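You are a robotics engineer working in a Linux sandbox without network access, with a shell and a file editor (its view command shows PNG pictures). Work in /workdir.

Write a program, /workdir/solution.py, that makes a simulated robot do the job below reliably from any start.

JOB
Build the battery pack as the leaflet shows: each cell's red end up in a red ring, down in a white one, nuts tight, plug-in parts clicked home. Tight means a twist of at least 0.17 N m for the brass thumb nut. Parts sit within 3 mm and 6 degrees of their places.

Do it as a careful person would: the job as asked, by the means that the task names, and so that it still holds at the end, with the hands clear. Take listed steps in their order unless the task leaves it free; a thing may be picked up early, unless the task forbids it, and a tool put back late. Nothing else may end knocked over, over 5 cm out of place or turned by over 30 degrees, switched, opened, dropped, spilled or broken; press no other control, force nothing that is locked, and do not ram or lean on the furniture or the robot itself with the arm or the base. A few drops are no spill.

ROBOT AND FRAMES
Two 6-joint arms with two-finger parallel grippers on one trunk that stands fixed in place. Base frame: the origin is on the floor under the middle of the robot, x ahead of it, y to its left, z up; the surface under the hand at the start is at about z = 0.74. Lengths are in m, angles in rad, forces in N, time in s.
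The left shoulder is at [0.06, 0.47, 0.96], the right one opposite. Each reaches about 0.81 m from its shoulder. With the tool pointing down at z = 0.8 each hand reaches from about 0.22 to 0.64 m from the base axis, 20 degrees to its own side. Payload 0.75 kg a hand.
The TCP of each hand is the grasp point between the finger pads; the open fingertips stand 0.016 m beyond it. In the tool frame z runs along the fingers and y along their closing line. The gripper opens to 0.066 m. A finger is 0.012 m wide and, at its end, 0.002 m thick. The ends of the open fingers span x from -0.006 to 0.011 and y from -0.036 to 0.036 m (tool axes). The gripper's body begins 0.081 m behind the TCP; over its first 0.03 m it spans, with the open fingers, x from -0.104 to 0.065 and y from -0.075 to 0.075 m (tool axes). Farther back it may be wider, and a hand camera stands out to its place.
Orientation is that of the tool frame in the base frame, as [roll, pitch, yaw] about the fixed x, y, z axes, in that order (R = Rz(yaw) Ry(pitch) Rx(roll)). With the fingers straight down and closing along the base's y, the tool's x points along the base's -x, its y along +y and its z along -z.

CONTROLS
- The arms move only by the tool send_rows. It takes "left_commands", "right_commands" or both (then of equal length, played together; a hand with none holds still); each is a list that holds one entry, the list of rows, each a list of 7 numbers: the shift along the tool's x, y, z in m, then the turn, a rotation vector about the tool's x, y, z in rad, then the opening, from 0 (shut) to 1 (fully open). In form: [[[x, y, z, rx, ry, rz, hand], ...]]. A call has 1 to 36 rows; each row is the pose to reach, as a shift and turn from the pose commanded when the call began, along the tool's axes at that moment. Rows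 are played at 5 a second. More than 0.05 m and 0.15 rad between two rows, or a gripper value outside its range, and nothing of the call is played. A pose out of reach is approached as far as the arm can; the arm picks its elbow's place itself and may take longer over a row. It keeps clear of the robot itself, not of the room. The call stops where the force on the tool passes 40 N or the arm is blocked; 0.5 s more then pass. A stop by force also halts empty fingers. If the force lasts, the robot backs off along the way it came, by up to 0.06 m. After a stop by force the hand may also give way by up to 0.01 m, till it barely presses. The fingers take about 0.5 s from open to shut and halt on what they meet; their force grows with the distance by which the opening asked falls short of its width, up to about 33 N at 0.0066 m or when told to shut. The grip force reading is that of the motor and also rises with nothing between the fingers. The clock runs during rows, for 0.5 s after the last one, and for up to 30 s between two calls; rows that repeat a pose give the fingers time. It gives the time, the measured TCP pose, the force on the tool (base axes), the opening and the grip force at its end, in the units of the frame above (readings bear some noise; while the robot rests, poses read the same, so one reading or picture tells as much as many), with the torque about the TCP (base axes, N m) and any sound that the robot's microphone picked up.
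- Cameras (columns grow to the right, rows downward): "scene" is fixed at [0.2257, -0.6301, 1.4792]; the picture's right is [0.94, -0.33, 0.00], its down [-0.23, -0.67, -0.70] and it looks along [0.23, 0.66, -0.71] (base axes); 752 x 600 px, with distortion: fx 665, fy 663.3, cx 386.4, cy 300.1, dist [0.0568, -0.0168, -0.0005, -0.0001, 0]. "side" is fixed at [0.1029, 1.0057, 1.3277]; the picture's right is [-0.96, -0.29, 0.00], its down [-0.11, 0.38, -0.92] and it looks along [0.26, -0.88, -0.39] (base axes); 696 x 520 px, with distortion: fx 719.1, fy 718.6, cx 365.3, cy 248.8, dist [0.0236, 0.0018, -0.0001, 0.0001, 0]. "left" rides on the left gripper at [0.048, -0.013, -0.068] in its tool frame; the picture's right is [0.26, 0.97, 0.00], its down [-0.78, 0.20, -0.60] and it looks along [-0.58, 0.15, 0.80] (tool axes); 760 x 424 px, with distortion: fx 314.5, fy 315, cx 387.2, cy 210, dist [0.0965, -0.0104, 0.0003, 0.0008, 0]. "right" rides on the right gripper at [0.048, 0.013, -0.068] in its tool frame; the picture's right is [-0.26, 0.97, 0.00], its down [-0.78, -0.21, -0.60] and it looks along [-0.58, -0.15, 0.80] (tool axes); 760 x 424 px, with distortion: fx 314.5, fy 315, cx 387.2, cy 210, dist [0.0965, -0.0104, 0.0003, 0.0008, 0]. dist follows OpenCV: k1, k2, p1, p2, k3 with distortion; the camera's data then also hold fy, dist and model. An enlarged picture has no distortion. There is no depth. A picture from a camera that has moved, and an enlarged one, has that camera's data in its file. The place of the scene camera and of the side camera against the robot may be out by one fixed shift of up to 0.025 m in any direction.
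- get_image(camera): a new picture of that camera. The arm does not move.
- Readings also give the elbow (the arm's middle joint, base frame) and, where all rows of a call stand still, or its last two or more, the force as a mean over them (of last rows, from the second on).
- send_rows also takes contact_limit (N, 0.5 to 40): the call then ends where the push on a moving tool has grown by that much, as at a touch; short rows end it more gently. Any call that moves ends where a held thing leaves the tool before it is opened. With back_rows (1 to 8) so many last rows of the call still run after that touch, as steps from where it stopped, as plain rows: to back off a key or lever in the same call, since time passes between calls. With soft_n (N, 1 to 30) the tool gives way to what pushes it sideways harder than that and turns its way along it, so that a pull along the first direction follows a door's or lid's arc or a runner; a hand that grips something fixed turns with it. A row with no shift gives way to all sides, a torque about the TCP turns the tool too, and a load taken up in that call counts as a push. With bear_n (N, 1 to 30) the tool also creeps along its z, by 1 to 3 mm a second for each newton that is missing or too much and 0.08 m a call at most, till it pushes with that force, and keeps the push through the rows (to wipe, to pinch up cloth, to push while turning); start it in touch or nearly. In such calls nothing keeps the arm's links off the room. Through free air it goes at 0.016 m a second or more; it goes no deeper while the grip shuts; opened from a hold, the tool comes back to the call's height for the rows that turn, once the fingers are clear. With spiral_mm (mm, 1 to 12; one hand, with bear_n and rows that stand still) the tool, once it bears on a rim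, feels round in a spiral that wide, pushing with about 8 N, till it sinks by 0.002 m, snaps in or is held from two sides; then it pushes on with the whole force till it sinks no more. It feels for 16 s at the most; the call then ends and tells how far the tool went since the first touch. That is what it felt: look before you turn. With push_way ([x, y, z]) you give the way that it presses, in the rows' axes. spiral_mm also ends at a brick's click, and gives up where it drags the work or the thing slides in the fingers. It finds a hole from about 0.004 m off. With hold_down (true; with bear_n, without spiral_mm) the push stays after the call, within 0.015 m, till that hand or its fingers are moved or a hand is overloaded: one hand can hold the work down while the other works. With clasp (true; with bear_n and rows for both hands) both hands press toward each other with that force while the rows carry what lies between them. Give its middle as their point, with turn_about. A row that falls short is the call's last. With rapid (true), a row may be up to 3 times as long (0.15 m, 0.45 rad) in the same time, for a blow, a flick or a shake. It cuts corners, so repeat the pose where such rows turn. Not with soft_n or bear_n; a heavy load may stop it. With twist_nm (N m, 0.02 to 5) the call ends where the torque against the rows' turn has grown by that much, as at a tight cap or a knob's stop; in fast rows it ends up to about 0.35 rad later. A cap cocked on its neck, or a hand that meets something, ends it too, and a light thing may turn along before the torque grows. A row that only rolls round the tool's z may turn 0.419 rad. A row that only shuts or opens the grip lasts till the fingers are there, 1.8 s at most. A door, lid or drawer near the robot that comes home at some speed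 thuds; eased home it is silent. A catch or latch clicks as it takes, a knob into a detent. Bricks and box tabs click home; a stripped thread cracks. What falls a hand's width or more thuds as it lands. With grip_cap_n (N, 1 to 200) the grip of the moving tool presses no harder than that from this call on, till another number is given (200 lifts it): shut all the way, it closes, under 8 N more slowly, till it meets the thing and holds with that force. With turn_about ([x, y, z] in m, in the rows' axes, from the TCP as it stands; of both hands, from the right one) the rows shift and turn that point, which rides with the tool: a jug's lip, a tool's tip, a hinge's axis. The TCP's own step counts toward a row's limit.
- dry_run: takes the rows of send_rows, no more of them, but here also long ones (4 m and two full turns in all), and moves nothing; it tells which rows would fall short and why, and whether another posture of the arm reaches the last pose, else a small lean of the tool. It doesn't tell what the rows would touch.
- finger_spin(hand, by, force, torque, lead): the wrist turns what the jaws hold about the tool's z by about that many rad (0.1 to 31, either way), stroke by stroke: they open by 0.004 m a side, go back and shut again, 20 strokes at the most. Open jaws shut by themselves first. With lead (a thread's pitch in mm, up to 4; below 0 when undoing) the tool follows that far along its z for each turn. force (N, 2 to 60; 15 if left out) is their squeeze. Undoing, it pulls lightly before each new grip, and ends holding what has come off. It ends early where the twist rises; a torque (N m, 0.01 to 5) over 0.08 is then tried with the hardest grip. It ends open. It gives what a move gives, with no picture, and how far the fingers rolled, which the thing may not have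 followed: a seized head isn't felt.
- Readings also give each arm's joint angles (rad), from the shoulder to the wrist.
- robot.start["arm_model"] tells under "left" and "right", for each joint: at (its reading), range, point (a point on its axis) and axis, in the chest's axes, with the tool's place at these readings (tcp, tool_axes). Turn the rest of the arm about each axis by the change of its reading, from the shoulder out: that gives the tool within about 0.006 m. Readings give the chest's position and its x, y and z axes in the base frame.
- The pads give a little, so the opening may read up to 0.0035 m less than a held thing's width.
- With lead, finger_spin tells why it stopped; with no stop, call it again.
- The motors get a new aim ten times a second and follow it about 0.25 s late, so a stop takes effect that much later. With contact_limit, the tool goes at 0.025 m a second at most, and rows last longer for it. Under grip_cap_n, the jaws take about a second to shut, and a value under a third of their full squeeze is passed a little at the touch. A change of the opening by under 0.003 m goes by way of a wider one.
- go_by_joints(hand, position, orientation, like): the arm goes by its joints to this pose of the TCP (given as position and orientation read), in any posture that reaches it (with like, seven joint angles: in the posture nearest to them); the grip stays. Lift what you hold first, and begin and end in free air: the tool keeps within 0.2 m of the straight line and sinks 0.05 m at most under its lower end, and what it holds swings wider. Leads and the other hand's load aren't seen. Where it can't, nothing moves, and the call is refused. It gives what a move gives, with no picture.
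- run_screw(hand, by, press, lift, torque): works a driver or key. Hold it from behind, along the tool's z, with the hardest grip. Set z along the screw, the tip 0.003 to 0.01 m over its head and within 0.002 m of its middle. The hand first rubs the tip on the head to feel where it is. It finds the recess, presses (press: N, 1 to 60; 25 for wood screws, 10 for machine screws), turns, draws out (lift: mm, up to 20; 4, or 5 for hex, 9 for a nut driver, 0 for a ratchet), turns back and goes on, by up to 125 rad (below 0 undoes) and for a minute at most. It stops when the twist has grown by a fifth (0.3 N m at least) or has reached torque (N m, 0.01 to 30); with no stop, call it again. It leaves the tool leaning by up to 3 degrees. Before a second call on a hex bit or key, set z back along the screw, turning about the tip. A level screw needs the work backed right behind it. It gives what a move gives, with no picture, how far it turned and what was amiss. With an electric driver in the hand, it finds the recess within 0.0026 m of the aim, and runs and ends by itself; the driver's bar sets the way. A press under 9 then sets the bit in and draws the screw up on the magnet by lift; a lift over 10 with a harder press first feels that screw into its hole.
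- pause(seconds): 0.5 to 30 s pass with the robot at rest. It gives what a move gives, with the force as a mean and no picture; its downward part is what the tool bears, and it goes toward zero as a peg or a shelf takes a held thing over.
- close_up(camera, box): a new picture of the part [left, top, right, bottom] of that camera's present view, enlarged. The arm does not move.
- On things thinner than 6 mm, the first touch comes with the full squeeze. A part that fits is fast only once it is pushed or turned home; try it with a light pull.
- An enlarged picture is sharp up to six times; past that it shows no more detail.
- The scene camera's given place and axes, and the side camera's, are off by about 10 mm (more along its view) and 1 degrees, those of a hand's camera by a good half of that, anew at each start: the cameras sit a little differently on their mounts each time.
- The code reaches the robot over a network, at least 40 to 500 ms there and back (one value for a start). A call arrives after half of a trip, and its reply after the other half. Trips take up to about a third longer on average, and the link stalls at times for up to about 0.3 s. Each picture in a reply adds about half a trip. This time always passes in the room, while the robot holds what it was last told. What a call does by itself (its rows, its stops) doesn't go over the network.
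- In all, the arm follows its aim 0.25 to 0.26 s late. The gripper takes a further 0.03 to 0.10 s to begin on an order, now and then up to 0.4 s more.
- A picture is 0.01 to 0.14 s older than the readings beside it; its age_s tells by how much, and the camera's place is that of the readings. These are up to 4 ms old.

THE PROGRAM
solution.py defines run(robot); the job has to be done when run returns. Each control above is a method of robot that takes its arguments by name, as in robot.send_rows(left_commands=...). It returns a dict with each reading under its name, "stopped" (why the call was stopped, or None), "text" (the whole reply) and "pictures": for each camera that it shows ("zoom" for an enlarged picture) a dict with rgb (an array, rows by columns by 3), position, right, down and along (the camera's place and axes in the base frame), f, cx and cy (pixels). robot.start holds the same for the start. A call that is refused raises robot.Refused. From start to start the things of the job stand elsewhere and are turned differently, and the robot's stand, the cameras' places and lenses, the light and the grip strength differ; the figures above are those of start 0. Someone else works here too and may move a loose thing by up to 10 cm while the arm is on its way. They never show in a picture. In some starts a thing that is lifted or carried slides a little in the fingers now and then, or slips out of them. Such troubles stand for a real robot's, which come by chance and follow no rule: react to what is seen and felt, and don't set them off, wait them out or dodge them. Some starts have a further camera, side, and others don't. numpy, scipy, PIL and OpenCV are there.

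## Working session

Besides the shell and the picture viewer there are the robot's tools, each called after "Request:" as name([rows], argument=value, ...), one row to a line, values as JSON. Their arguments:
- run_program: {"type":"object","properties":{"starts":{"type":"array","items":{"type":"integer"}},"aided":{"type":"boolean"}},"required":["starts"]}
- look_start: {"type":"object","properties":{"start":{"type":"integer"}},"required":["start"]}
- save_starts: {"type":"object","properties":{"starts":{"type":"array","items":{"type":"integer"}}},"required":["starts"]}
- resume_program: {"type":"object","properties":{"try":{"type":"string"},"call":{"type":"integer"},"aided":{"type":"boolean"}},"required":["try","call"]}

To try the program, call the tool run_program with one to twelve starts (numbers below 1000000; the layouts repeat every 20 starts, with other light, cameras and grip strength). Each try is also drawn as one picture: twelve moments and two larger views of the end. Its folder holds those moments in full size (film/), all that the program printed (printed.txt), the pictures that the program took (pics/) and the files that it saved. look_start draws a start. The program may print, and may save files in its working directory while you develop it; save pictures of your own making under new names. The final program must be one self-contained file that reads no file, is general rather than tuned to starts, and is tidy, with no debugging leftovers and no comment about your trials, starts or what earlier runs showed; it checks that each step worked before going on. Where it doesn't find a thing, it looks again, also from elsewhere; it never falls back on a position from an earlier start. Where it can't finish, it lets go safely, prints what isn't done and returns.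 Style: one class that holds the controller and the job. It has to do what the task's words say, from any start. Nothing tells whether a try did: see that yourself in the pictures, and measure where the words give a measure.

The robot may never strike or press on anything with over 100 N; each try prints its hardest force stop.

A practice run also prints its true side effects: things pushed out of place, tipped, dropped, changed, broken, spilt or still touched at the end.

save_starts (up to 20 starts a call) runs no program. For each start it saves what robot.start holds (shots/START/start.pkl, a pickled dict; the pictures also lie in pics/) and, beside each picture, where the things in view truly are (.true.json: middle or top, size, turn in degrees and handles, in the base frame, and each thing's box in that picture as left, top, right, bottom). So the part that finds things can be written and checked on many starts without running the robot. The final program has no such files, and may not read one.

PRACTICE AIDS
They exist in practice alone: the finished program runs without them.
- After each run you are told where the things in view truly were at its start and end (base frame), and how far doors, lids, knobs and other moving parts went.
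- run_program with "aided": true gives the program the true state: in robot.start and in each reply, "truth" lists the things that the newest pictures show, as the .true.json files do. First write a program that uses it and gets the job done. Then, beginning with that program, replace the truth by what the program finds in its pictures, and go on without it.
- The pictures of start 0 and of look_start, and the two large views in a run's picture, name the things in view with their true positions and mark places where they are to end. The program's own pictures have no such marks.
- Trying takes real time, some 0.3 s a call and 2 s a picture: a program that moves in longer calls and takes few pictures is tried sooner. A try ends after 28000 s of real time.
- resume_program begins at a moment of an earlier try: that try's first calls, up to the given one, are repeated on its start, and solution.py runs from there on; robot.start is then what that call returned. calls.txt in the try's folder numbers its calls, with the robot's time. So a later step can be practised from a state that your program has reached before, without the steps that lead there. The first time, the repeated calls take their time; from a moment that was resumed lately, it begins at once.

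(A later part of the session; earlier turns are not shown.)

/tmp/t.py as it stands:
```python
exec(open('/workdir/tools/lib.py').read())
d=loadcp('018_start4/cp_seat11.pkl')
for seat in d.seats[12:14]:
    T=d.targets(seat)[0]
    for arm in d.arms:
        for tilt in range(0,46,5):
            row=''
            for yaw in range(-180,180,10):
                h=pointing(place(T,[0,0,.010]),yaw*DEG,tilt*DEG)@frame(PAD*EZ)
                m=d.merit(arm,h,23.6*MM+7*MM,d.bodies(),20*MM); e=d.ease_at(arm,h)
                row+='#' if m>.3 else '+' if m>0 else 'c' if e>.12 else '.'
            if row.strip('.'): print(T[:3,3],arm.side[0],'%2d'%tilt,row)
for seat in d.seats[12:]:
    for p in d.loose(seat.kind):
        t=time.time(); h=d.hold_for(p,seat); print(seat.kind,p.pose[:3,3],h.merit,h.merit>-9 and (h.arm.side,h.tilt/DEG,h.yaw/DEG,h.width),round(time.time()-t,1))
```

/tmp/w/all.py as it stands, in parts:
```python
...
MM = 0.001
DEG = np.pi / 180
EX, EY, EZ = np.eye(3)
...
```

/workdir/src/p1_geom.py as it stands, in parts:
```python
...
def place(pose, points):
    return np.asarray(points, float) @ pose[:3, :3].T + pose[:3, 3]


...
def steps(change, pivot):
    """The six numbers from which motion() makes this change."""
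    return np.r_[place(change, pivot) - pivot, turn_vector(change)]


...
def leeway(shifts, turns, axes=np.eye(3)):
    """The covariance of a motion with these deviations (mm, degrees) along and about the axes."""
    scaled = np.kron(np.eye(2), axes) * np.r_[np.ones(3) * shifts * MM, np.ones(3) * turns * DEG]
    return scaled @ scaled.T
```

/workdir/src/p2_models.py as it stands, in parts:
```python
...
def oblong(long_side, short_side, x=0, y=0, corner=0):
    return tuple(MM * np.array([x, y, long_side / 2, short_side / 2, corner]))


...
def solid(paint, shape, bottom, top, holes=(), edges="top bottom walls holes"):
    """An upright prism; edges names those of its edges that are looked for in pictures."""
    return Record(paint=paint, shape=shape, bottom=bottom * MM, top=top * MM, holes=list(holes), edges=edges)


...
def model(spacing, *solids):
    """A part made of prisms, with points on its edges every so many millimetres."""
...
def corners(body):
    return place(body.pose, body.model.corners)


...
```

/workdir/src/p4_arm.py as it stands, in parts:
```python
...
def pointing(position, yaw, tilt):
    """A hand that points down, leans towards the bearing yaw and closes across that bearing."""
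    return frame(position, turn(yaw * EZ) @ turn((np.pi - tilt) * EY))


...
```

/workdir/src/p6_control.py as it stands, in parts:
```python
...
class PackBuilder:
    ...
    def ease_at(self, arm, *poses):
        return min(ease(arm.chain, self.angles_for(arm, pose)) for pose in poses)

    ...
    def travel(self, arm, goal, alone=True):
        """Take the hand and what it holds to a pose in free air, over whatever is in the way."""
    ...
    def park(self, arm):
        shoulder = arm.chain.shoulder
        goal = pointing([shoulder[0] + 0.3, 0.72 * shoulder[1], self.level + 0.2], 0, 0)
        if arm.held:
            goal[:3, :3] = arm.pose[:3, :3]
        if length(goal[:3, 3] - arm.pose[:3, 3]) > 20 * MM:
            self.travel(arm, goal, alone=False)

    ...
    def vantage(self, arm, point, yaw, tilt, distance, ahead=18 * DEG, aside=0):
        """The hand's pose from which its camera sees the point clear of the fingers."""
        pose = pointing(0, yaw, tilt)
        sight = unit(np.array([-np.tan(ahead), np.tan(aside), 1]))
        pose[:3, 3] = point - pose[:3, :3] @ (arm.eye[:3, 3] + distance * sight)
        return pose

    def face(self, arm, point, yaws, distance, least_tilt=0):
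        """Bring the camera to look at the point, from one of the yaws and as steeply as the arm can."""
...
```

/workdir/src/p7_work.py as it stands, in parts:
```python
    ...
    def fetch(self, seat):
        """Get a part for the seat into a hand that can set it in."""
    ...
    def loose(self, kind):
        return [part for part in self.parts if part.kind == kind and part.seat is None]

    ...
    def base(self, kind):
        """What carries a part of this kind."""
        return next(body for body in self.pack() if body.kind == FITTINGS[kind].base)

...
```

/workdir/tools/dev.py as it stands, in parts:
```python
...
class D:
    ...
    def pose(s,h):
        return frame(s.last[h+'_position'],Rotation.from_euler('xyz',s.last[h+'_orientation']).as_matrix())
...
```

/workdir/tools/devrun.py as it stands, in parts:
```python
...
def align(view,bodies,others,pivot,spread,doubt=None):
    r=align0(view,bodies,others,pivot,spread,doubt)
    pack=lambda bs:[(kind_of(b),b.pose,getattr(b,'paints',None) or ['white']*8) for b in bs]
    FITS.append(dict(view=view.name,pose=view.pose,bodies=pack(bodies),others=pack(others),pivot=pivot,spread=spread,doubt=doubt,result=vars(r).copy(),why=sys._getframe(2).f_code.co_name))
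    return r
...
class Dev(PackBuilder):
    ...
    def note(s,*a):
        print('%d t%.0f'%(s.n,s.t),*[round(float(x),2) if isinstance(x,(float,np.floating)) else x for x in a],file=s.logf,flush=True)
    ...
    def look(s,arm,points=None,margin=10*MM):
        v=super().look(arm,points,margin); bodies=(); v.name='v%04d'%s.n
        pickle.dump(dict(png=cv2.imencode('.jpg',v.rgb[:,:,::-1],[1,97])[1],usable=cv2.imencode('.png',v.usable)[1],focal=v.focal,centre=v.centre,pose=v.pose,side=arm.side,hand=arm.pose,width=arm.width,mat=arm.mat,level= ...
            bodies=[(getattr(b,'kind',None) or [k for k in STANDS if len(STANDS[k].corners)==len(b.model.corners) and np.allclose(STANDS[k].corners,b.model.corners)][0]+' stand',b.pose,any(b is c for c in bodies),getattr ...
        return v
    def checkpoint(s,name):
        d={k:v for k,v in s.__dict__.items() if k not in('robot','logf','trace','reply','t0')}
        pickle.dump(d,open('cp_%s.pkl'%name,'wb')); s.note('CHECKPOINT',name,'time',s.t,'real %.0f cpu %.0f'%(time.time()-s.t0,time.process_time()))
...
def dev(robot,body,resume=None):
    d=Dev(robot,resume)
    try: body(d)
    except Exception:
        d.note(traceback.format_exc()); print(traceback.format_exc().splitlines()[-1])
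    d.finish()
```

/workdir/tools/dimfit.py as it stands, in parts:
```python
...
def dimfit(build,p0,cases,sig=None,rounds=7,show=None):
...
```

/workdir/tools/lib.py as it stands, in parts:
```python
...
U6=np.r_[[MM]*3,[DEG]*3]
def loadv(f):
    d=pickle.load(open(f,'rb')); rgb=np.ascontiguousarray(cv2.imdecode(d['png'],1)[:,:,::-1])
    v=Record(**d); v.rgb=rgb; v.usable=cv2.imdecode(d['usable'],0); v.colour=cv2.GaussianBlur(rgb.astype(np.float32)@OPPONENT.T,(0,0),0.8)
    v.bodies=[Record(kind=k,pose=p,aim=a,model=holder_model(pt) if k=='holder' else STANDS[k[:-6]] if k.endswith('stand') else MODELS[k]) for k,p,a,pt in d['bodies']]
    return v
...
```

```bash
cd /workdir; cat tools/lib.py tools/show.py tools/dimfit.py tools/t.py; cat runs/026_start4/log.txt | tail -30; python3 tools/show.py 026 2 0.9 524:board 532:board
```

```text
import pickle,json,glob,sys,time,os
PARTS=sorted(glob.glob('/workdir/src/p[0-9]*.py'))
exec(compile(''.join(open(f).read()+'\n' for f in PARTS),'all','exec'))
np.set_printoptions(precision=2,suppress=True,linewidth=200)
def rd(r,h): return frame(r[h+'_position'],Rotation.from_euler('xyz',r[h+'_orientation']).as_matrix())
def overlay(v,bodies,others=(),sc=1,reach=3):
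    e=expected_edges(v,bodies,others); im=cv2.resize(v.rgb[:,:,::-1].copy(),None,fx=sc,fy=sc,interpolation=cv2.INTER_CUBIC)
    if len(e.points):
        s,w=find_edges(v,e,reach)
        for p,a,b in zip(e.pixels,s,w):
            cv2.circle(im,tuple((((p+.5)*sc-.5)*16).astype(int)),12,(0,255,0) if b>0 and abs(a)<1 else (0,255,255) if b>0 else (255,0,255),-1,cv2.LINE_AA,4)
    return im
def mont(ims,cols,out='/workdir/v/m.png',sc=1):
    h=max(i.shape[0] for i in ims); w=max(i.shape[1] for i in ims); rows=-(-len(ims)//cols)
    M=np.zeros((rows*h,cols*w,3),np.uint8)
    for k,i in enumerate(ims): M[k//cols*h:k//cols*h+i.shape[0],k%cols*w:k%cols*w+i.shape[1]]=i
    cv2.imwrite(out,cv2.resize(M,None,fx=sc,fy=sc,interpolation=cv2.INTER_AREA))
U6=np.r_[[MM]*3,[DEG]*3]
def loadv(f):
    d=pickle.load(open(f,'rb')); rgb=np.ascontiguousarray(cv2.imdecode(d['png'],1)[:,:,::-1])
    v=Record(**d); v.rgb=rgb; v.usable=cv2.imdecode(d['usable'],0); v.colour=cv2.GaussianBlur(rgb.astype(np.float32)@OPPONENT.T,(0,0),0.8)
    v.bodies=[Record(kind=k,pose=p,aim=a,model=holder_model(pt) if k=='holder' else STANDS[k[:-6]] if k.endswith('stand') else MODELS[k]) for k,p,a,pt in d['bodies']]
    return v
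def label(im,t):
    im=np.ascontiguousarray(im); cv2.putText(im,t,(5,22),0,0.7,(0,255,255),2); return im
def plot(series,out='/workdir/v/m.png',w=1400,h=150):
    ims=[]
    for name,*ys in series:
        im=np.full((h,w,3),255,np.uint8); lo=min(np.min(y) for y in ys); hi=max(np.max(y) for y in ys)+1e-9
        f=lambda y:np.c_[60+np.arange(len(y))*(w-70)/len(y),h-8-(np.array(y)-lo)/(hi-lo)*(h-16)].astype(np.int32)
        if lo<0<hi: cv2.line(im,(60,f([0])[0,1]),(w,f([0])[0,1]),(200,200,200))
        for y,c in zip(ys,[(200,0,0),(0,0,220),(0,150,0),(0,0,0)]):
            cv2.polylines(im,[f(y)],False,c,1,cv2.LINE_AA)
            for p in f(y): cv2.circle(im,tuple(map(int,p)),2,c,-1)
        for t,yy in(('%.1f'%hi,14),(name,h//2),('%.1f'%lo,h-4)): cv2.putText(im,t,(2,yy),0,.45,(0,0,0))
        im[-1]=0; ims.append(im)
    cv2.imwrite(out,np.vstack(ims))
def unpack(bs): return [Record(kind=k,pose=p,paints=pt,model=holder_model(pt) if k=='holder' else STANDS[k[:-6]] if k.endswith('stand') else MODELS[k]) for k,p,pt in bs]
def loadfits(run):
    run='/workdir/runs/'+run; out=[]
    for f in pickle.load(open(run+'/fits.pkl','rb')):
        f=Record(**f); f.file='%s/%s.pkl'%(run,f.view); f.n=int(f.view[1:]); f.kind=f.bodies[0][0]; out.append(f)
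    return out
def fitcase(f):
    v=loadv(f.file); v.pose=f.pose; return v,unpack(f.bodies),unpack(f.others)
def loadcp(f):
    d=PackBuilder.__new__(PackBuilder); d.__dict__.update(pickle.load(open('/workdir/runs/'+f,'rb'))); d.note=lambda *a:None
    for p in d.parts: p.model=MODELS[p.kind]
    d.holder.model=holder_model(d.holder.paints)
    for st,(k,sp) in zip(d.seats[8:],SEATS): st.kind=k; st.local=frame(MM*np.array(sp))
    return d
exec(open('/workdir/tools/lib.py').read())
# show.py run cols scale v1 v2:kind run/v3:kind ...
ims=[]
for a in sys.argv[4:]:
    r=sys.argv[1]
    if '/' in a: r,a=a.split('/')
    run=glob.glob('/workdir/runs/%s'%r)[0] if os.path.isdir('/workdir/runs/'+r) else glob.glob('/workdir/runs/%s*'%r)[0]
    n,_,kind=a.partition(':')
    v=loadv('%s/v%04d.pkl'%(run,int(n)))
    if kind:
        bs=[b for b in v.bodies if b.kind in kind.split(',') or kind=='all']; im=overlay(v,bs,[b for b in v.bodies if not any(b is c for c in bs)])
    else: im=v.rgb[:,:,::-1].copy()
    ims.append(label(im,n))
mont(ims,int(sys.argv[2]),sc=float(sys.argv[3]))
# joint fit of model dimensions; cases: (view, body pose, spread about the body's origin, others)
def dimfit(build,p0,cases,sig=None,rounds=7,show=None):
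    names=list(p0); p=np.array([p0[k] for k in names],float); P0=p.copy(); n=len(p)
    sig=np.array([(sig or {}).get(k,1.5) for k in names])
    mk=lambda q:build(**dict(zip(names,q)))
    poses=[c[1].copy() for c in cases]
    for it in range(rounds):
        m=mk(p); ms=[mk(p+1e-4*e) for e in np.eye(n)]
        N=n+6*len(cases); H=np.zeros((N,N)); g=np.zeros(N); H[:n,:n]=np.diag(sig**-2.); g[:n]=-(p-P0)/sig**2; shares=[]
        for i,(v,T0,spread,others) in enumerate(cases):
            T=poses[i]; b=Record(model=m,pose=T); sl=slice(n+6*i,n+6*i+6)
            B=np.linalg.inv(spread); H[sl,sl]+=B; g[sl]-=B@offset(T0,T)
            e=expected_edges(v,[b],others)
            if len(e.points)<10: continue
            reach=[10,8,6,4,3,3,3,3,3,3][it]
            s,w=find_edges(v,e,reach); shares.append((w*(abs(s)<1)).mean()); w=w/(1+(s/(.5*reach))**2)
            eye=place(inverse(T),v.pose[:3,3]); c0=contours(m,eye)[0]
            J=np.zeros((len(s),N))
            for k,mm in enumerate(ms):
                c1=contours(mm,eye)[0]
                if len(c1)==len(c0): J[:,k]=((project(v,place(T,c1[e.index]))-e.pixels)*e.normals).sum(1)/1e-4
            J[:,sl]=pixel_rates(v,e.points,e.normals,T[:3,3]); t=1/(.25*(1+w.sum()/25))
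            H+=t*J.T@(J*w[:,None]); g+=t*J.T@(w*s)
        d=np.linalg.solve(H,g); p+=d[:n]
        poses=[motion(d[n+6*i:n+6*i+6],T[:3,3])@T for i,T in enumerate(poses)]
    C=np.sqrt(np.diag(np.linalg.inv(H)))
    print(', '.join('%s=%.2f(%.2f)'%x for x in zip(names,p,C))); print('shares',np.array(shares))
    for c,T in zip(cases,poses): print(offset(c[1],T)/U6)
    if show: mont([overlay(c[0],[Record(model=mk(p),pose=T)],c[3]) for c,T in zip(cases,poses)],show[0],sc=show[1])
    return poses
def onholder(v):
    "correct the view's pose by the holder"
    h=v.bodies[0]; r=align(v,[h],v.bodies[1:],h.pose[:3,3],leeway(2,.4),(4*MM,0*EZ))
    print('holder',round(r.share,2),steps(r.change,h.pose[:3,3])/U6)
    v.pose=inverse(r.change)@v.pose; v.hand=inverse(r.change)@v.hand; return r
exec(open('/workdir/tools/lib.py').read()); exec(open('/workdir/tools/dimfit.py').read())
def build(D,d,b,h):
    return model(1.5, solid("brass", disc(D), b, 12,edges="bottom walls"), solid("brass", disc(d), 12, 13, [disc(h)],edges="top holes"))
cases=[]
for n in (533,537,548,550,555,558,563,566,571,575,580,583,588,591,595):
    v=loadv('runs/019_start4/v%04d.pkl'%n)
    cover=[b for b in v.bodies if b.kind=='cover'][0]; holder=v.bodies[0]
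    nuts=[b for b in v.bodies if b.kind=='nut']; nut=max(nuts,key=lambda b:b.pose[2,3])
    if n>540:
        seat=holder.pose@frame(MM*np.array([-72,0,98]))
        nut.pose=raised(seat,5.5*MM)
        group=[b for b in v.bodies if b.kind in('holder','cover','grid')]
        r=align(v,group+[nut],[],seat[:3,3],leeway(2,.3),(4*MM,0*EZ))
        for b in group+[nut]: b.pose=r.change@b.pose
        r1=align(v,group,[nut],seat[:3,3],leeway(1,.2))
        T=r1.change@cover.pose@frame(MM*np.array([-72,0,8+np.interp(n,[545,595],[5.7,4.6])]))
        cases.append((v,T,leeway((.25,.25,.5),.5),[cover]))
    else: cases.append((v,nut.pose,leeway(1.5,1.5),[]))
dimfit(build,dict(D=24.1,d=22.5,b=3.9,h=6.5),cases,show=(4,.45))
522 t906 resumed /workdir/runs/018_start4/cp_seat11.pkl
522 t906 hold board right 0.41 9.8 24.0 180.0 [0. 8. 7.]
524 t909 fit v0524 board 0.52 147 [ 0.7 -1.6  0.4  1.4 -0.4  1.9] [0.  0.1 0.2 0.2 0.3 0.1]
525 t911   step right 22.95 [ 0.2  2.  20.1 -0.2 -0.1 -0.1] [-8.3, -0.5, 2.7]
526 t912   step right 11.08 [ 0.9  0.3  9.2 -0.2 -0.1 -0.1] [-6.0, -1.3, 2.9]
527 t914   step right 6.0 [ 1.  -0.4  3.8  0.4  0.2  0.1] [-3.6, -0.1, 2.2]
528 t915   step right 3.8 [ 2.2  1.1  1.4  0.2 -0.3  0.2] [0.6, -0.9, 2.4]
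529 t916   step right 2.0 [ 2.1  0.9  0.4  0.2 -0.1 -0.2] [-4.3, -0.8, 5.0]
530 t918 gripped board 9.0
531 t920 CHECKPOINT board time 919.7 real 17 cpu 1
532 t920 fit v0532 board 0.37 66 [ 1.5  1.2 -1.2 -2.3 -1.5 -0.5] [0.  0.1 0.1 0.2 0.2 0.1]
532 t920 Traceback (most recent call last):
  File "<string>", line 58, in dev
  File "solution.py", line 13, in body
    seat=d.seats[14]; arm=d.fetch(seat); d.checkpoint('board'); d.check_grip(arm,d.look(arm,corners(arm.held))); show(d,arm,arm.held)
                                                                ~~~~~~~~~~~~^^^^^^^^^^^^^^^^^^^^^^^^^^^^^^^^^^^
  File "all.py", line 1268, in check_grip
    raise RuntimeError(f"the {part.kind} is not seen in the fingers")
RuntimeError: the board is not seen in the fingers

532 t920 CHECKPOINT end time 919.7 real 18 cpu 1
```

View /workdir/v/m.png

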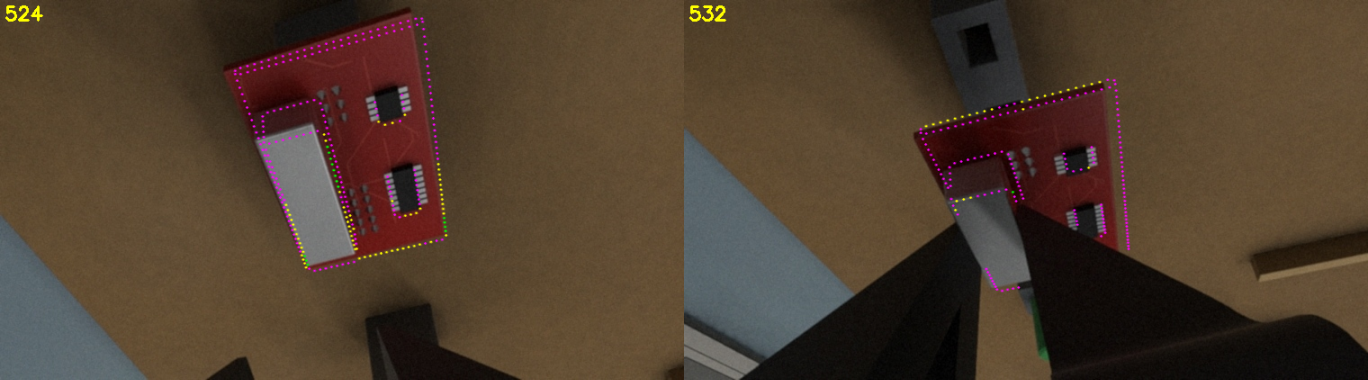

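```bash
cd /workdir; python3 - <<'E'
import json,glob
f=sorted(glob.glob('shots/4/pics/*scene*.true.json')+glob.glob('shots/4/*scene*.true.json'))
print(f)
d=json.load(open(f[0]))
for t in (d if isinstance(d,list) else d.get('things',d)):
    s=json.dumps(t)
    if any(k in s for k in('board','fuse','probe','cover','stand','nut')): print(s[:420])
E
cat > solution.py <<'E'
exec(open('/workdir/tools/devrun.py').read())
def show(d,arm,part):
    "let the left camera see the held part from the side"
    c=np.array([.42,-.1,d.level+.2]); first=True
    for yaw,tilt in ((90,35),(45,35),(0,20),(130,40),(90,55)):
        goal=pointing(c,yaw*DEG,tilt*DEG); d.note('show',yaw,tilt,d.ease_at(arm,goal))
        if d.ease_at(arm,goal)<.1: continue
        d.travel(arm,goal,alone=first)
        if first: d.travel(d.left,d.vantage(d.left,c,-96*DEG,76*DEG,.21),alone=False); first=False
        d.look(d.left,corners(part),15*MM)
    d.park(d.left)
def body(d):
    for kind in('board','fuse','probe'):
        p=d.loose(kind)[0]
        for yaw,tilt in((0,10),(-45,20),(45,25),(80,35),(15,45)):
            if d.face(d.right,p.pose[:3,3],[yaw*DEG],.15,tilt*DEG):
                d.look(d.right,corners(p),12*MM); d.note('view',kind,yaw,tilt)
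    cover=d.base('board')
    for x,y in((33,8),(-36,8),(0,-14)):
        pt=place(cover.pose,MM*np.array([x,y,14]))
        for yaw,tilt in((0,0),(50,10)):
            if d.face(d.right,pt,[yaw*DEG],.15,tilt*DEG):
                d.look(d.right,pt[None]+20*MM*np.array([EX,-EX,EY,-EY]),12*MM); d.note('view socket',x,yaw,tilt)
    seat=d.seats[14]; arm=d.fetch(seat); d.checkpoint('board'); d.look(arm,corners(arm.held)); show(d,arm,arm.held)
def run(robot): dev(robot,body,'/workdir/runs/018_start4/cp_*.pkl')
E
```

```text
['shots/4/pics/000_scene.true.json']
{"name": "battery pack cover", "centre": [0.46, -0.272, 0.767], "size": [0.164, 0.059, 0.017], "yaw": -90.0, "tilt": 0, "foot_top_z": [0.758, 0.775], "box": [412, 414, 490, 542]}
{"name": "brass thumb nut", "centre": [0.555, 0.078, 0.754], "size": [0.024, 0.024, 0.013], "yaw": 90.0, "tilt": 0, "foot_top_z": [0.748, 0.761], "box": [431, 256, 446, 270]}
{"name": "brass thumb nut", "centre": [0.61, 0.078, 0.754], "size": [0.024, 0.024, 0.013], "yaw": 90.0, "tilt": 0, "foot_top_z": [0.748, 0.761], "box": [462, 249, 478, 264]}
{"name": "green temperature probe", "centre": [0.57, -0.262, 0.772], "size": [0.013, 0.013, 0.044], "yaw": -90.0, "tilt": 0, "foot_top_z": [0.75, 0.794], "box": [520, 436, 532, 450]}
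{"name": "blue blade fuse", "centre": [0.57, -0.21, 0.761], "size": [0.019, 0.005, 0.019], "yaw": -90.0, "tilt": 0, "foot_top_z": [0.752, 0.771], "box": [505, 406, 514, 422]}
```

Request:
resume_program(try="018_start4", call=522)

```text
start 4: the program ran to its end; ended at 998 s after 52 calls; force stops 0; side effects: pack guard is still touched; picture: runs/027_start4/film.png
truly, at the start (base frame, m): teal lithium cell middle [0.375, 0.245, 0.757], turned 90.0 degrees; teal lithium cell middle [0.375, 0.195, 0.757], turned 90.0 degrees; teal lithium cell middle [0.375, 0.145, 0.757], turned 90.0 degrees; teal lithium cell middle [0.375, 0.095, 0.757], turned 90.0 degrees; teal lithium cell middle [0.475, 0.245, 0.757], turned 90.0 degrees; teal lithium cell middle [0.475, 0.195, 0.757], turned 90.0 degrees; teal lithium cell middle [0.475, 0.145, 0.757], turned 90.0 degrees; teal lithium cell middle [0.475, 0.095, 0.757], turned 90.0 degrees; cell spacer grid middle [0.365, -0.272, 0.769], turned -90.0 degrees; copper contact plate middle [0.585, 0.225, 0.756], turned -90.0 degrees; copper contact plate middle [0.585, 0.14, 0.756], turned -90.0 degrees; battery pack cover middle [0.46, -0.272, 0.767], turned -90.0 degrees; brass thumb nut middle [0.555, 0.078, 0.754], turned 90.0 degrees; brass thumb nut middle [0.61, 0.078, 0.754], turned 90.0 degrees; green temperature probe middle [0.57, -0.262, 0.772], turned -90.0 degrees; blue blade fuse middle [0.57, -0.21, 0.761], turned -90.0 degrees
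truly, at the end (base frame, m): teal lithium cell middle [0.488, -0.067, 0.791], turned 134.0 degrees; teal lithium cell middle [0.488, -0.033, 0.791], turned 148.0 degrees; teal lithium cell middle [0.488, -0.006, 0.791], turned -44.0 degrees; teal lithium cell middle [0.522, -0.006, 0.791], turned 151.0 degrees; teal lithium cell middle [0.488, -0.092, 0.791], turned 179.0 degrees; cell spacer grid middle [0.505, -0.049, 0.821], turned 90.0 degrees; copper contact plate middle [0.505, -0.079, 0.831], turned 90.0 degrees; copper contact plate middle [0.505, -0.02, 0.831], turned -90.0 degrees; battery pack cover middle [0.506, -0.049, 0.847], turned -90.0 degrees; brass thumb nut middle [0.555, 0.078, 0.754], turned 90.0 degrees; brass thumb nut middle [0.61, 0.078, 0.754], turned 90.0 degrees; green temperature probe middle [0.57, -0.262, 0.772], turned -90.0 degrees; blue blade fuse middle [0.57, -0.21, 0.761], turned -90.0 degrees; red protection module middle [0.414, -0.097, 0.943], turned -90.0 degrees; battery pack base middle [0.505, -0.05, 0.801], turned -90.0 degrees; battery pack project board middle [0.48, -0.049, 0.757], turned -90.0 degrees
```

```bash
cd /workdir; grep -v step runs/027_start4/log.txt | cut -c1-150; N=$(ls runs/027_start4/v*.pkl | sed 's/.*v0*\([0-9]*\).pkl/\1/' | tr '\n' ' '); python3 tools/show.py 027 5 0.45 $N
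```

```text
522 t906 resumed /workdir/runs/018_start4/cp_seat11.pkl
524 t910 view board 0 10
526 t913 view board -45 20
528 t917 view board 45 25
530 t920 view board 80 35
532 t922 view fuse 80 35
534 t926 view probe 0 10
536 t929 view probe -45 20
538 t934 view probe 45 25
540 t936 view probe 80 35
542 t941 view socket 33 0 0
544 t944 view socket 33 50 10
546 t947 view socket -36 0 0
548 t950 view socket -36 50 10
550 t952 view socket 0 0 0
552 t955 view socket 0 50 10
552 t955 hold board right 0.41 9.8 24.0 180.0 [0. 8. 7.]
554 t959 fit v0554 board 0.51 145 [ 0.9 -1.6  0.3  1.4 -0.5  1.9] [0.  0.1 0.2 0.2 0.3 0.1]
560 t967 gripped board 9.0
561 t969 CHECKPOINT board time 969.2 real 82 cpu 3
562 t969 show 90 35 0.59
565 t978 show 45 35 0.2
567 t981 show 0 20 0.8
569 t984 show 130 40 0.59
571 t990 show 90 55 0.52
574 t998 CHECKPOINT end time 998.4 real 125 cpu 4
```

View /workdir/v/m.png

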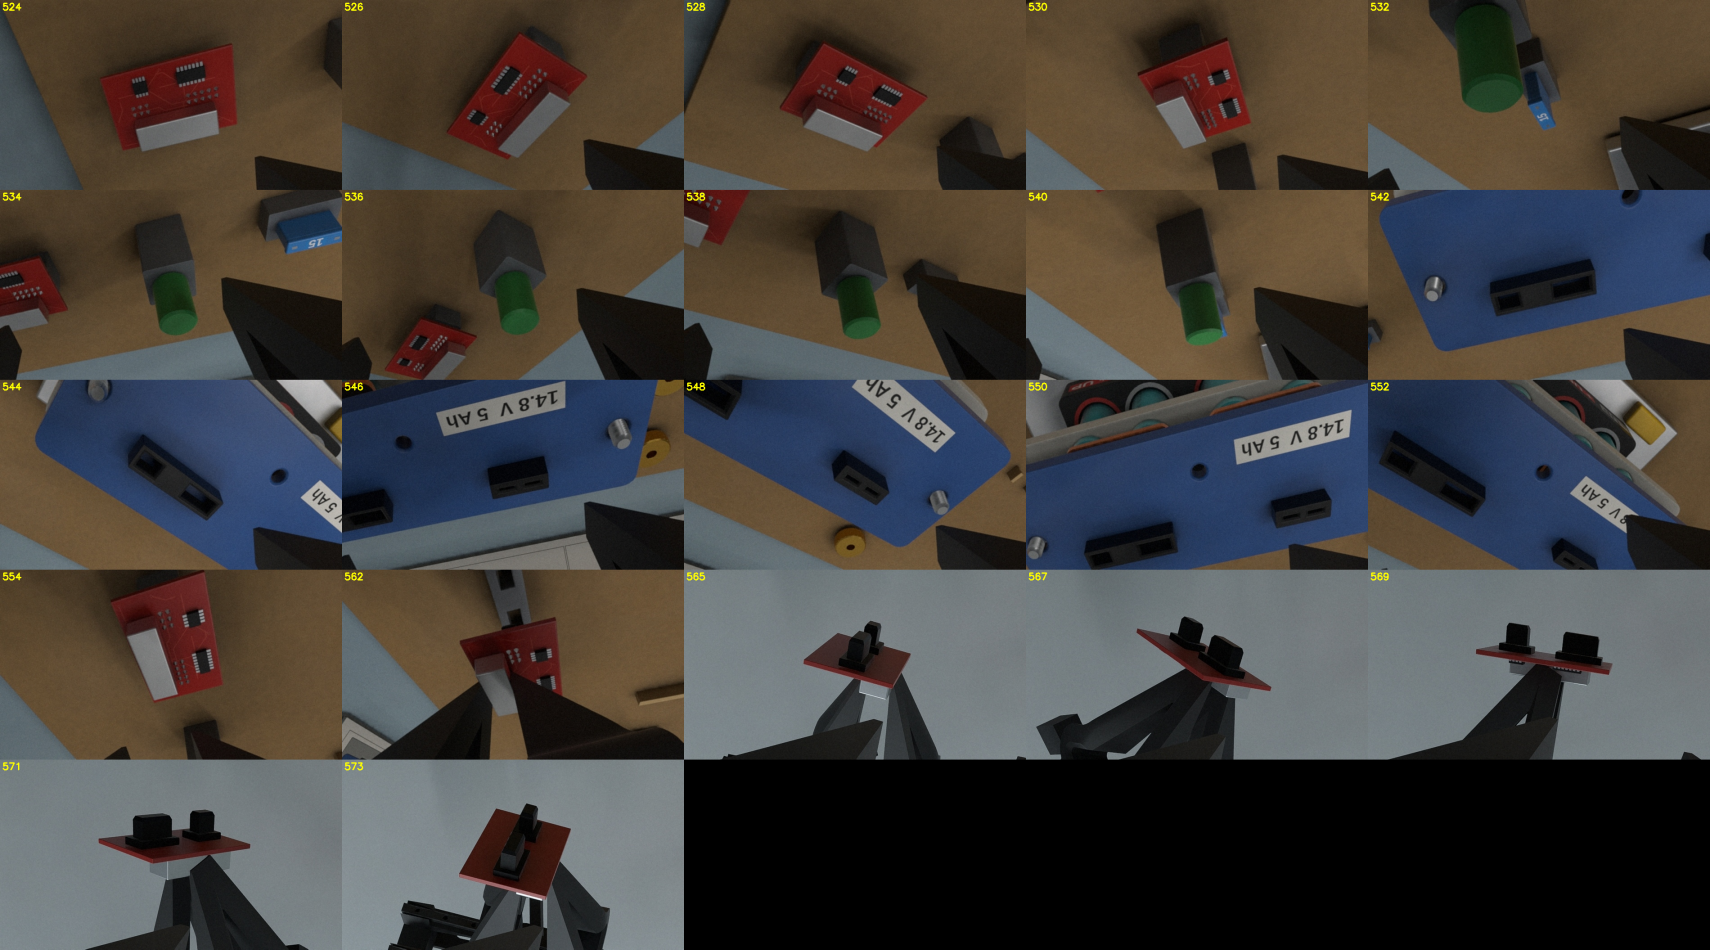

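```bash
cd /workdir; python3 tools/show.py 027 2 1 528 562 542 546 569 571; grep -h -i "module\|guard" -r shots/*/pics/*.true.json | head -3; python3 - <<'E'
import json,glob
seen=set()
for f in sorted(glob.glob('/workdir/shots/*/pics/*.true.json')):
    d=json.load(open(f))
    for t in (d if isinstance(d,list) else d.get('things',d)):
        if t['name'] not in seen: seen.add(t['name']); print({k:v for k,v in t.items() if k!='box'})
E
```

```text
{'name': 'teal lithium cell', 'centre': [0.375, 0.245, 0.757], 'size': [0.018, 0.018, 0.065], 'yaw': 90.0, 'tilt': 90, 'foot_top_z': [0.748, 0.766]}
{'name': 'cell spacer grid', 'centre': [0.365, -0.272, 0.769], 'size': [0.164, 0.059, 0.022], 'yaw': -90.0, 'tilt': 0, 'foot_top_z': [0.758, 0.78]}
{'name': 'copper contact plate', 'centre': [0.585, 0.225, 0.756], 'size': [0.044, 0.052, 0.015], 'yaw': -90.0, 'tilt': 0, 'foot_top_z': [0.748, 0.763]}
{'name': 'battery pack cover', 'centre': [0.46, -0.272, 0.767], 'size': [0.164, 0.059, 0.017], 'yaw': -90.0, 'tilt': 0, 'foot_top_z': [0.758, 0.775]}
{'name': 'brass thumb nut', 'centre': [0.555, 0.078, 0.754], 'size': [0.024, 0.024, 0.013], 'yaw': 90.0, 'tilt': 0, 'foot_top_z': [0.748, 0.761]}
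{'name': 'green temperature probe', 'centre': [0.57, -0.262, 0.772], 'size': [0.013, 0.013, 0.044], 'yaw': -90.0, 'tilt': 0, 'foot_top_z': [0.75, 0.794]}
{'name': 'blue blade fuse', 'centre': [0.57, -0.21, 0.761], 'size': [0.019, 0.005, 0.019], 'yaw': -90.0, 'tilt': 0, 'foot_top_z': [0.752, 0.771]}
```

View /workdir/v/m.png

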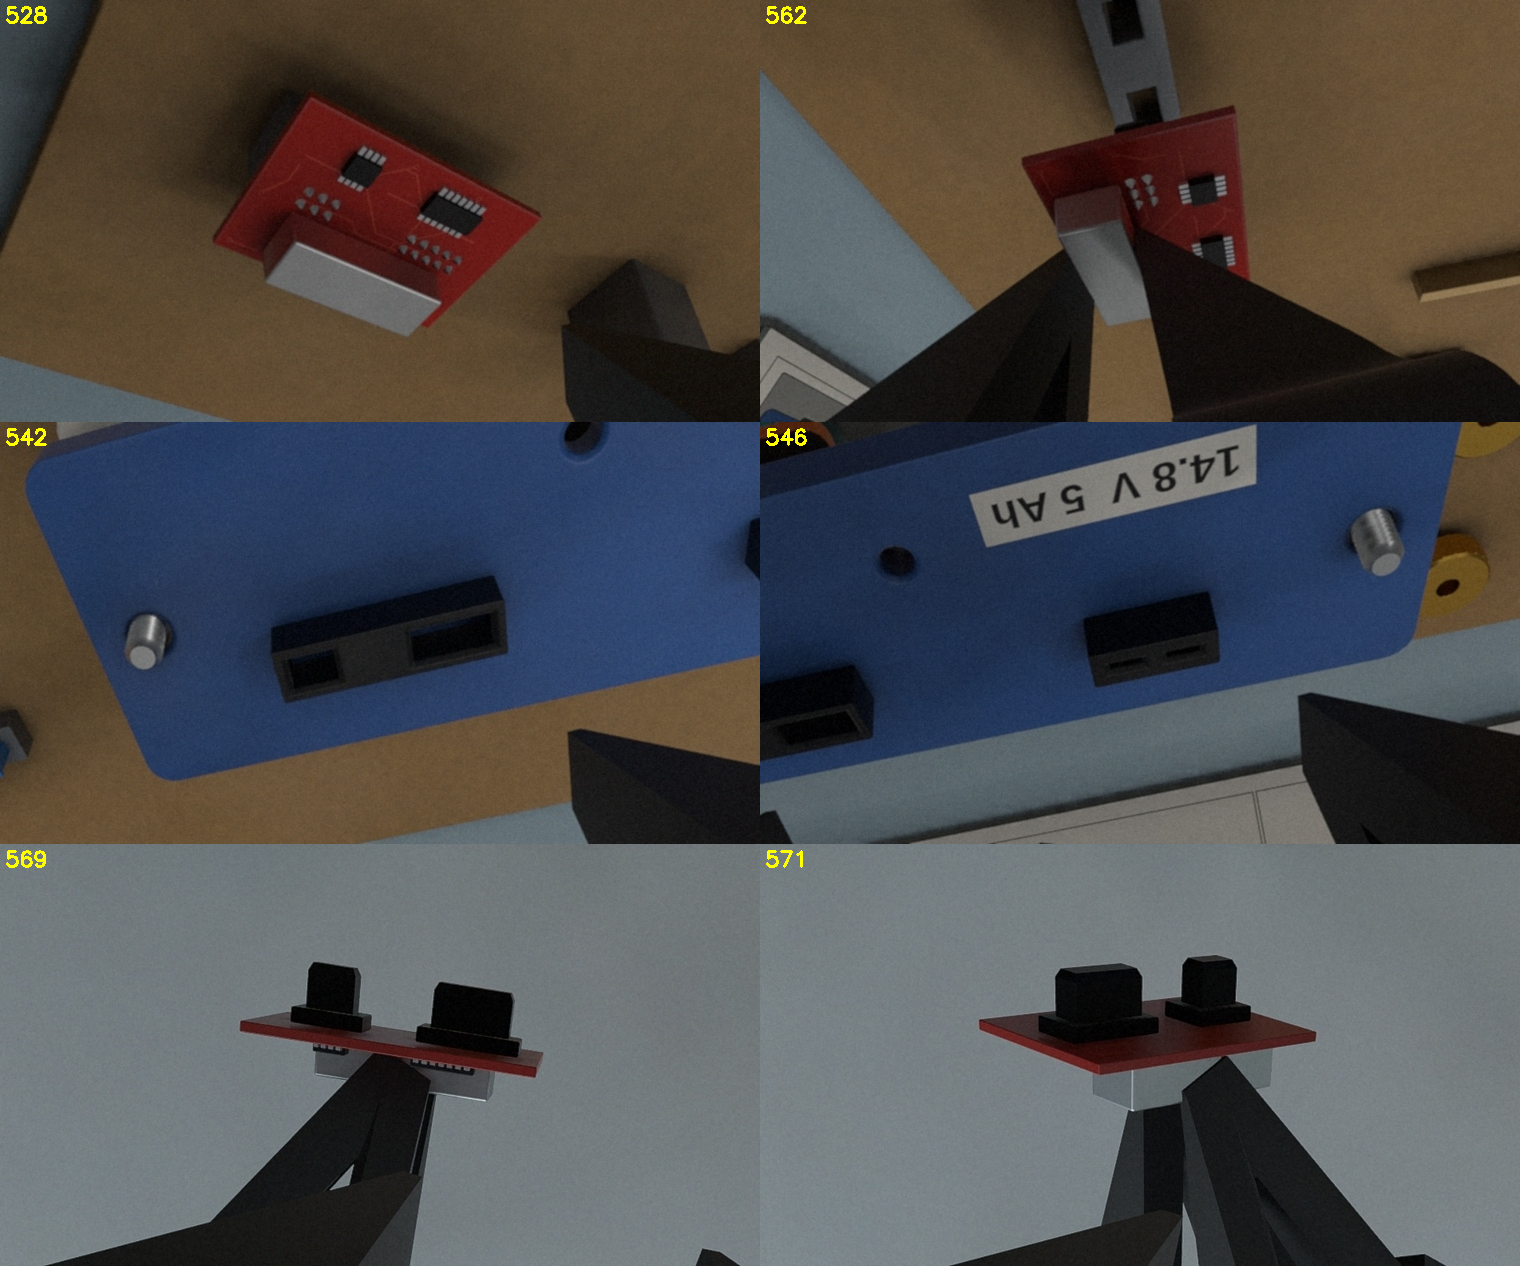

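```bash
cd /workdir; cat > tools/t.py <<'E'
exec(open('/workdir/tools/lib.py').read()); exec(open('/workdir/tools/dimfit.py').read())
def build(L=45,W=30,t=1.6,sl=30,sw=9.8,sx=0,sy=8,sh=8,c1x=-7,c1y=-8,c1l=11,c1w=5,c2x=11,c2y=-8,c2l=5.5,c2w=4.5,ch=1.5,p1x=-9,p1l=12,p2x=12,p2l=7.5,pw=4.5,py=0,pb=-10.5,b1=15,b2=10.5,bw=8,bb=-3.8):
    return model(1.25, solid("board", oblong(L, W), -t, 0), solid("alloy", oblong(sl, sw, sx, sy), 0, sh,edges="top"),
                   solid("black", oblong(c1l, c1w, c1x, c1y), 0, ch, edges="top"),
                   solid("black", oblong(c2l, c2w, c2x, c2y), 0, ch, edges="top"),
                   solid("black", oblong(p1l, pw, p1x, py), pb, bb),solid("black", oblong(p2l, pw, p2x, py), pb, bb),
                   solid("black", oblong(b1, bw, p1x, py), bb, -t),solid("black", oblong(b2, bw, p2x, py), bb, -t))
cases=[]
m=build()
for n in (524,526,528,530,554,562,565,567,569,571,573):
    v=loadv('runs/027_start4/v%04d.pkl'%n)
    b=[b for b in v.bodies if b.kind=='board'][0]; b.model=m
    r=align(v,[b],[],b.pose[:3,3],leeway(4,3),(10*MM,4*DEG*EZ)); print(n,r.share,steps(r.change,b.pose[:3,3])/U6)
    cases.append((v,r.change@b.pose,leeway(3,3),[]))
import inspect
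p0={k:v.default for k,v in inspect.signature(build).parameters.items()}
p0={k:v+.013 for k,v in p0.items()}
dimfit(build,p0,cases,sig=dict(L=.01),show=(3,.7),rounds=9)
E
python3 tools/t.py
```

```text
524 0.6574993632060865 [ 2.67 -0.58 -3.29 -0.73 -2.55  1.59]
526 0.7651059555923434 [ 1.35 -2.31 -0.96 -3.17  2.24  0.44]
528 0.7167979768927849 [ 1.34 -1.02 -0.61  2.57  2.33  3.35]
530 0.6815247196138771 [ 0.9   0.54 -1.16  1.73  0.39  2.36]
554 0.5059715809549048 [ 0.9  -1.48  0.14  1.58 -0.67  1.89]
562 0.4852702321123447 [ 0.66  1.59 -0.15 -3.33  0.02  0.27]
565 0.329495699517453 [-0.56 -5.61  1.19 -0.15 -0.02  1.34]
567 0.4296351465025124 [ 1.85  2.19  0.3   0.18  1.72 -2.51]
569 0.3245066289313313 [ 4.41 14.28 -0.91 -0.73  1.76 -2.59]
571 0.3674184530642041 [ 0.24  4.81  0.13 -1.48 -1.52 -0.22]
573 0.6041148391317455 [ 0.27 -3.17  0.43 -2.69  0.17 -0.26]
L=45.01(0.01), W=29.44(0.09), t=1.31(0.04), sl=29.25(0.07), sw=9.63(0.04), sx=-0.03(0.04), sy=7.79(0.04), sh=6.92(0.06), c1x=-7.87(0.07), c1y=-8.22(0.20), c1l=10.10(0.15), c1w=5.19(0.40), c2x=9.74(0.09), c2y=-7.66(0.64), c2l=5.24(0.18), c2w=4.19(1.24), ch=1.31(0.06), p1x=-10.23(0.11), p1l=11.78(0.12), p2x=11.16(0.09), p2l=7.23(0.09), pw=4.66(0.07), py=0.33(0.05), pb=-10.84(0.05), b1=15.25(0.25), b2=10.54(0.21), bw=8.63(0.15), bb=-4.38(0.05)
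shares [0.81 0.76 0.78 0.78 0.55 0.52 0.33 0.4  0.35 0.34 0.57]
[-3.18 -1.14  6.32  0.69  2.81  0.37]
[-1.54  1.73  3.37  2.83 -2.17  1.41]
[-1.7  -1.86  3.15 -2.45 -2.34 -1.36]
[-0.41 -3.69  3.   -1.46 -0.24 -0.32]
[-0.17 -1.47  2.04 -1.49  0.71  0.06]
[-0.1  -1.24  1.69  1.71  0.02 -0.14]
[ 0.6   4.43 -0.18 -1.04 -0.22 -0.79]
[-1.13 -1.65  0.18 -0.5  -0.55 -0.71]
[-1.36 -1.14  1.16 -3.57  0.57  2.86]
[ 0.03 -1.95  0.21  0.02  0.33  2.14]
[-0.06  1.24 -0.16  0.31 -0.36 -0.01]
```

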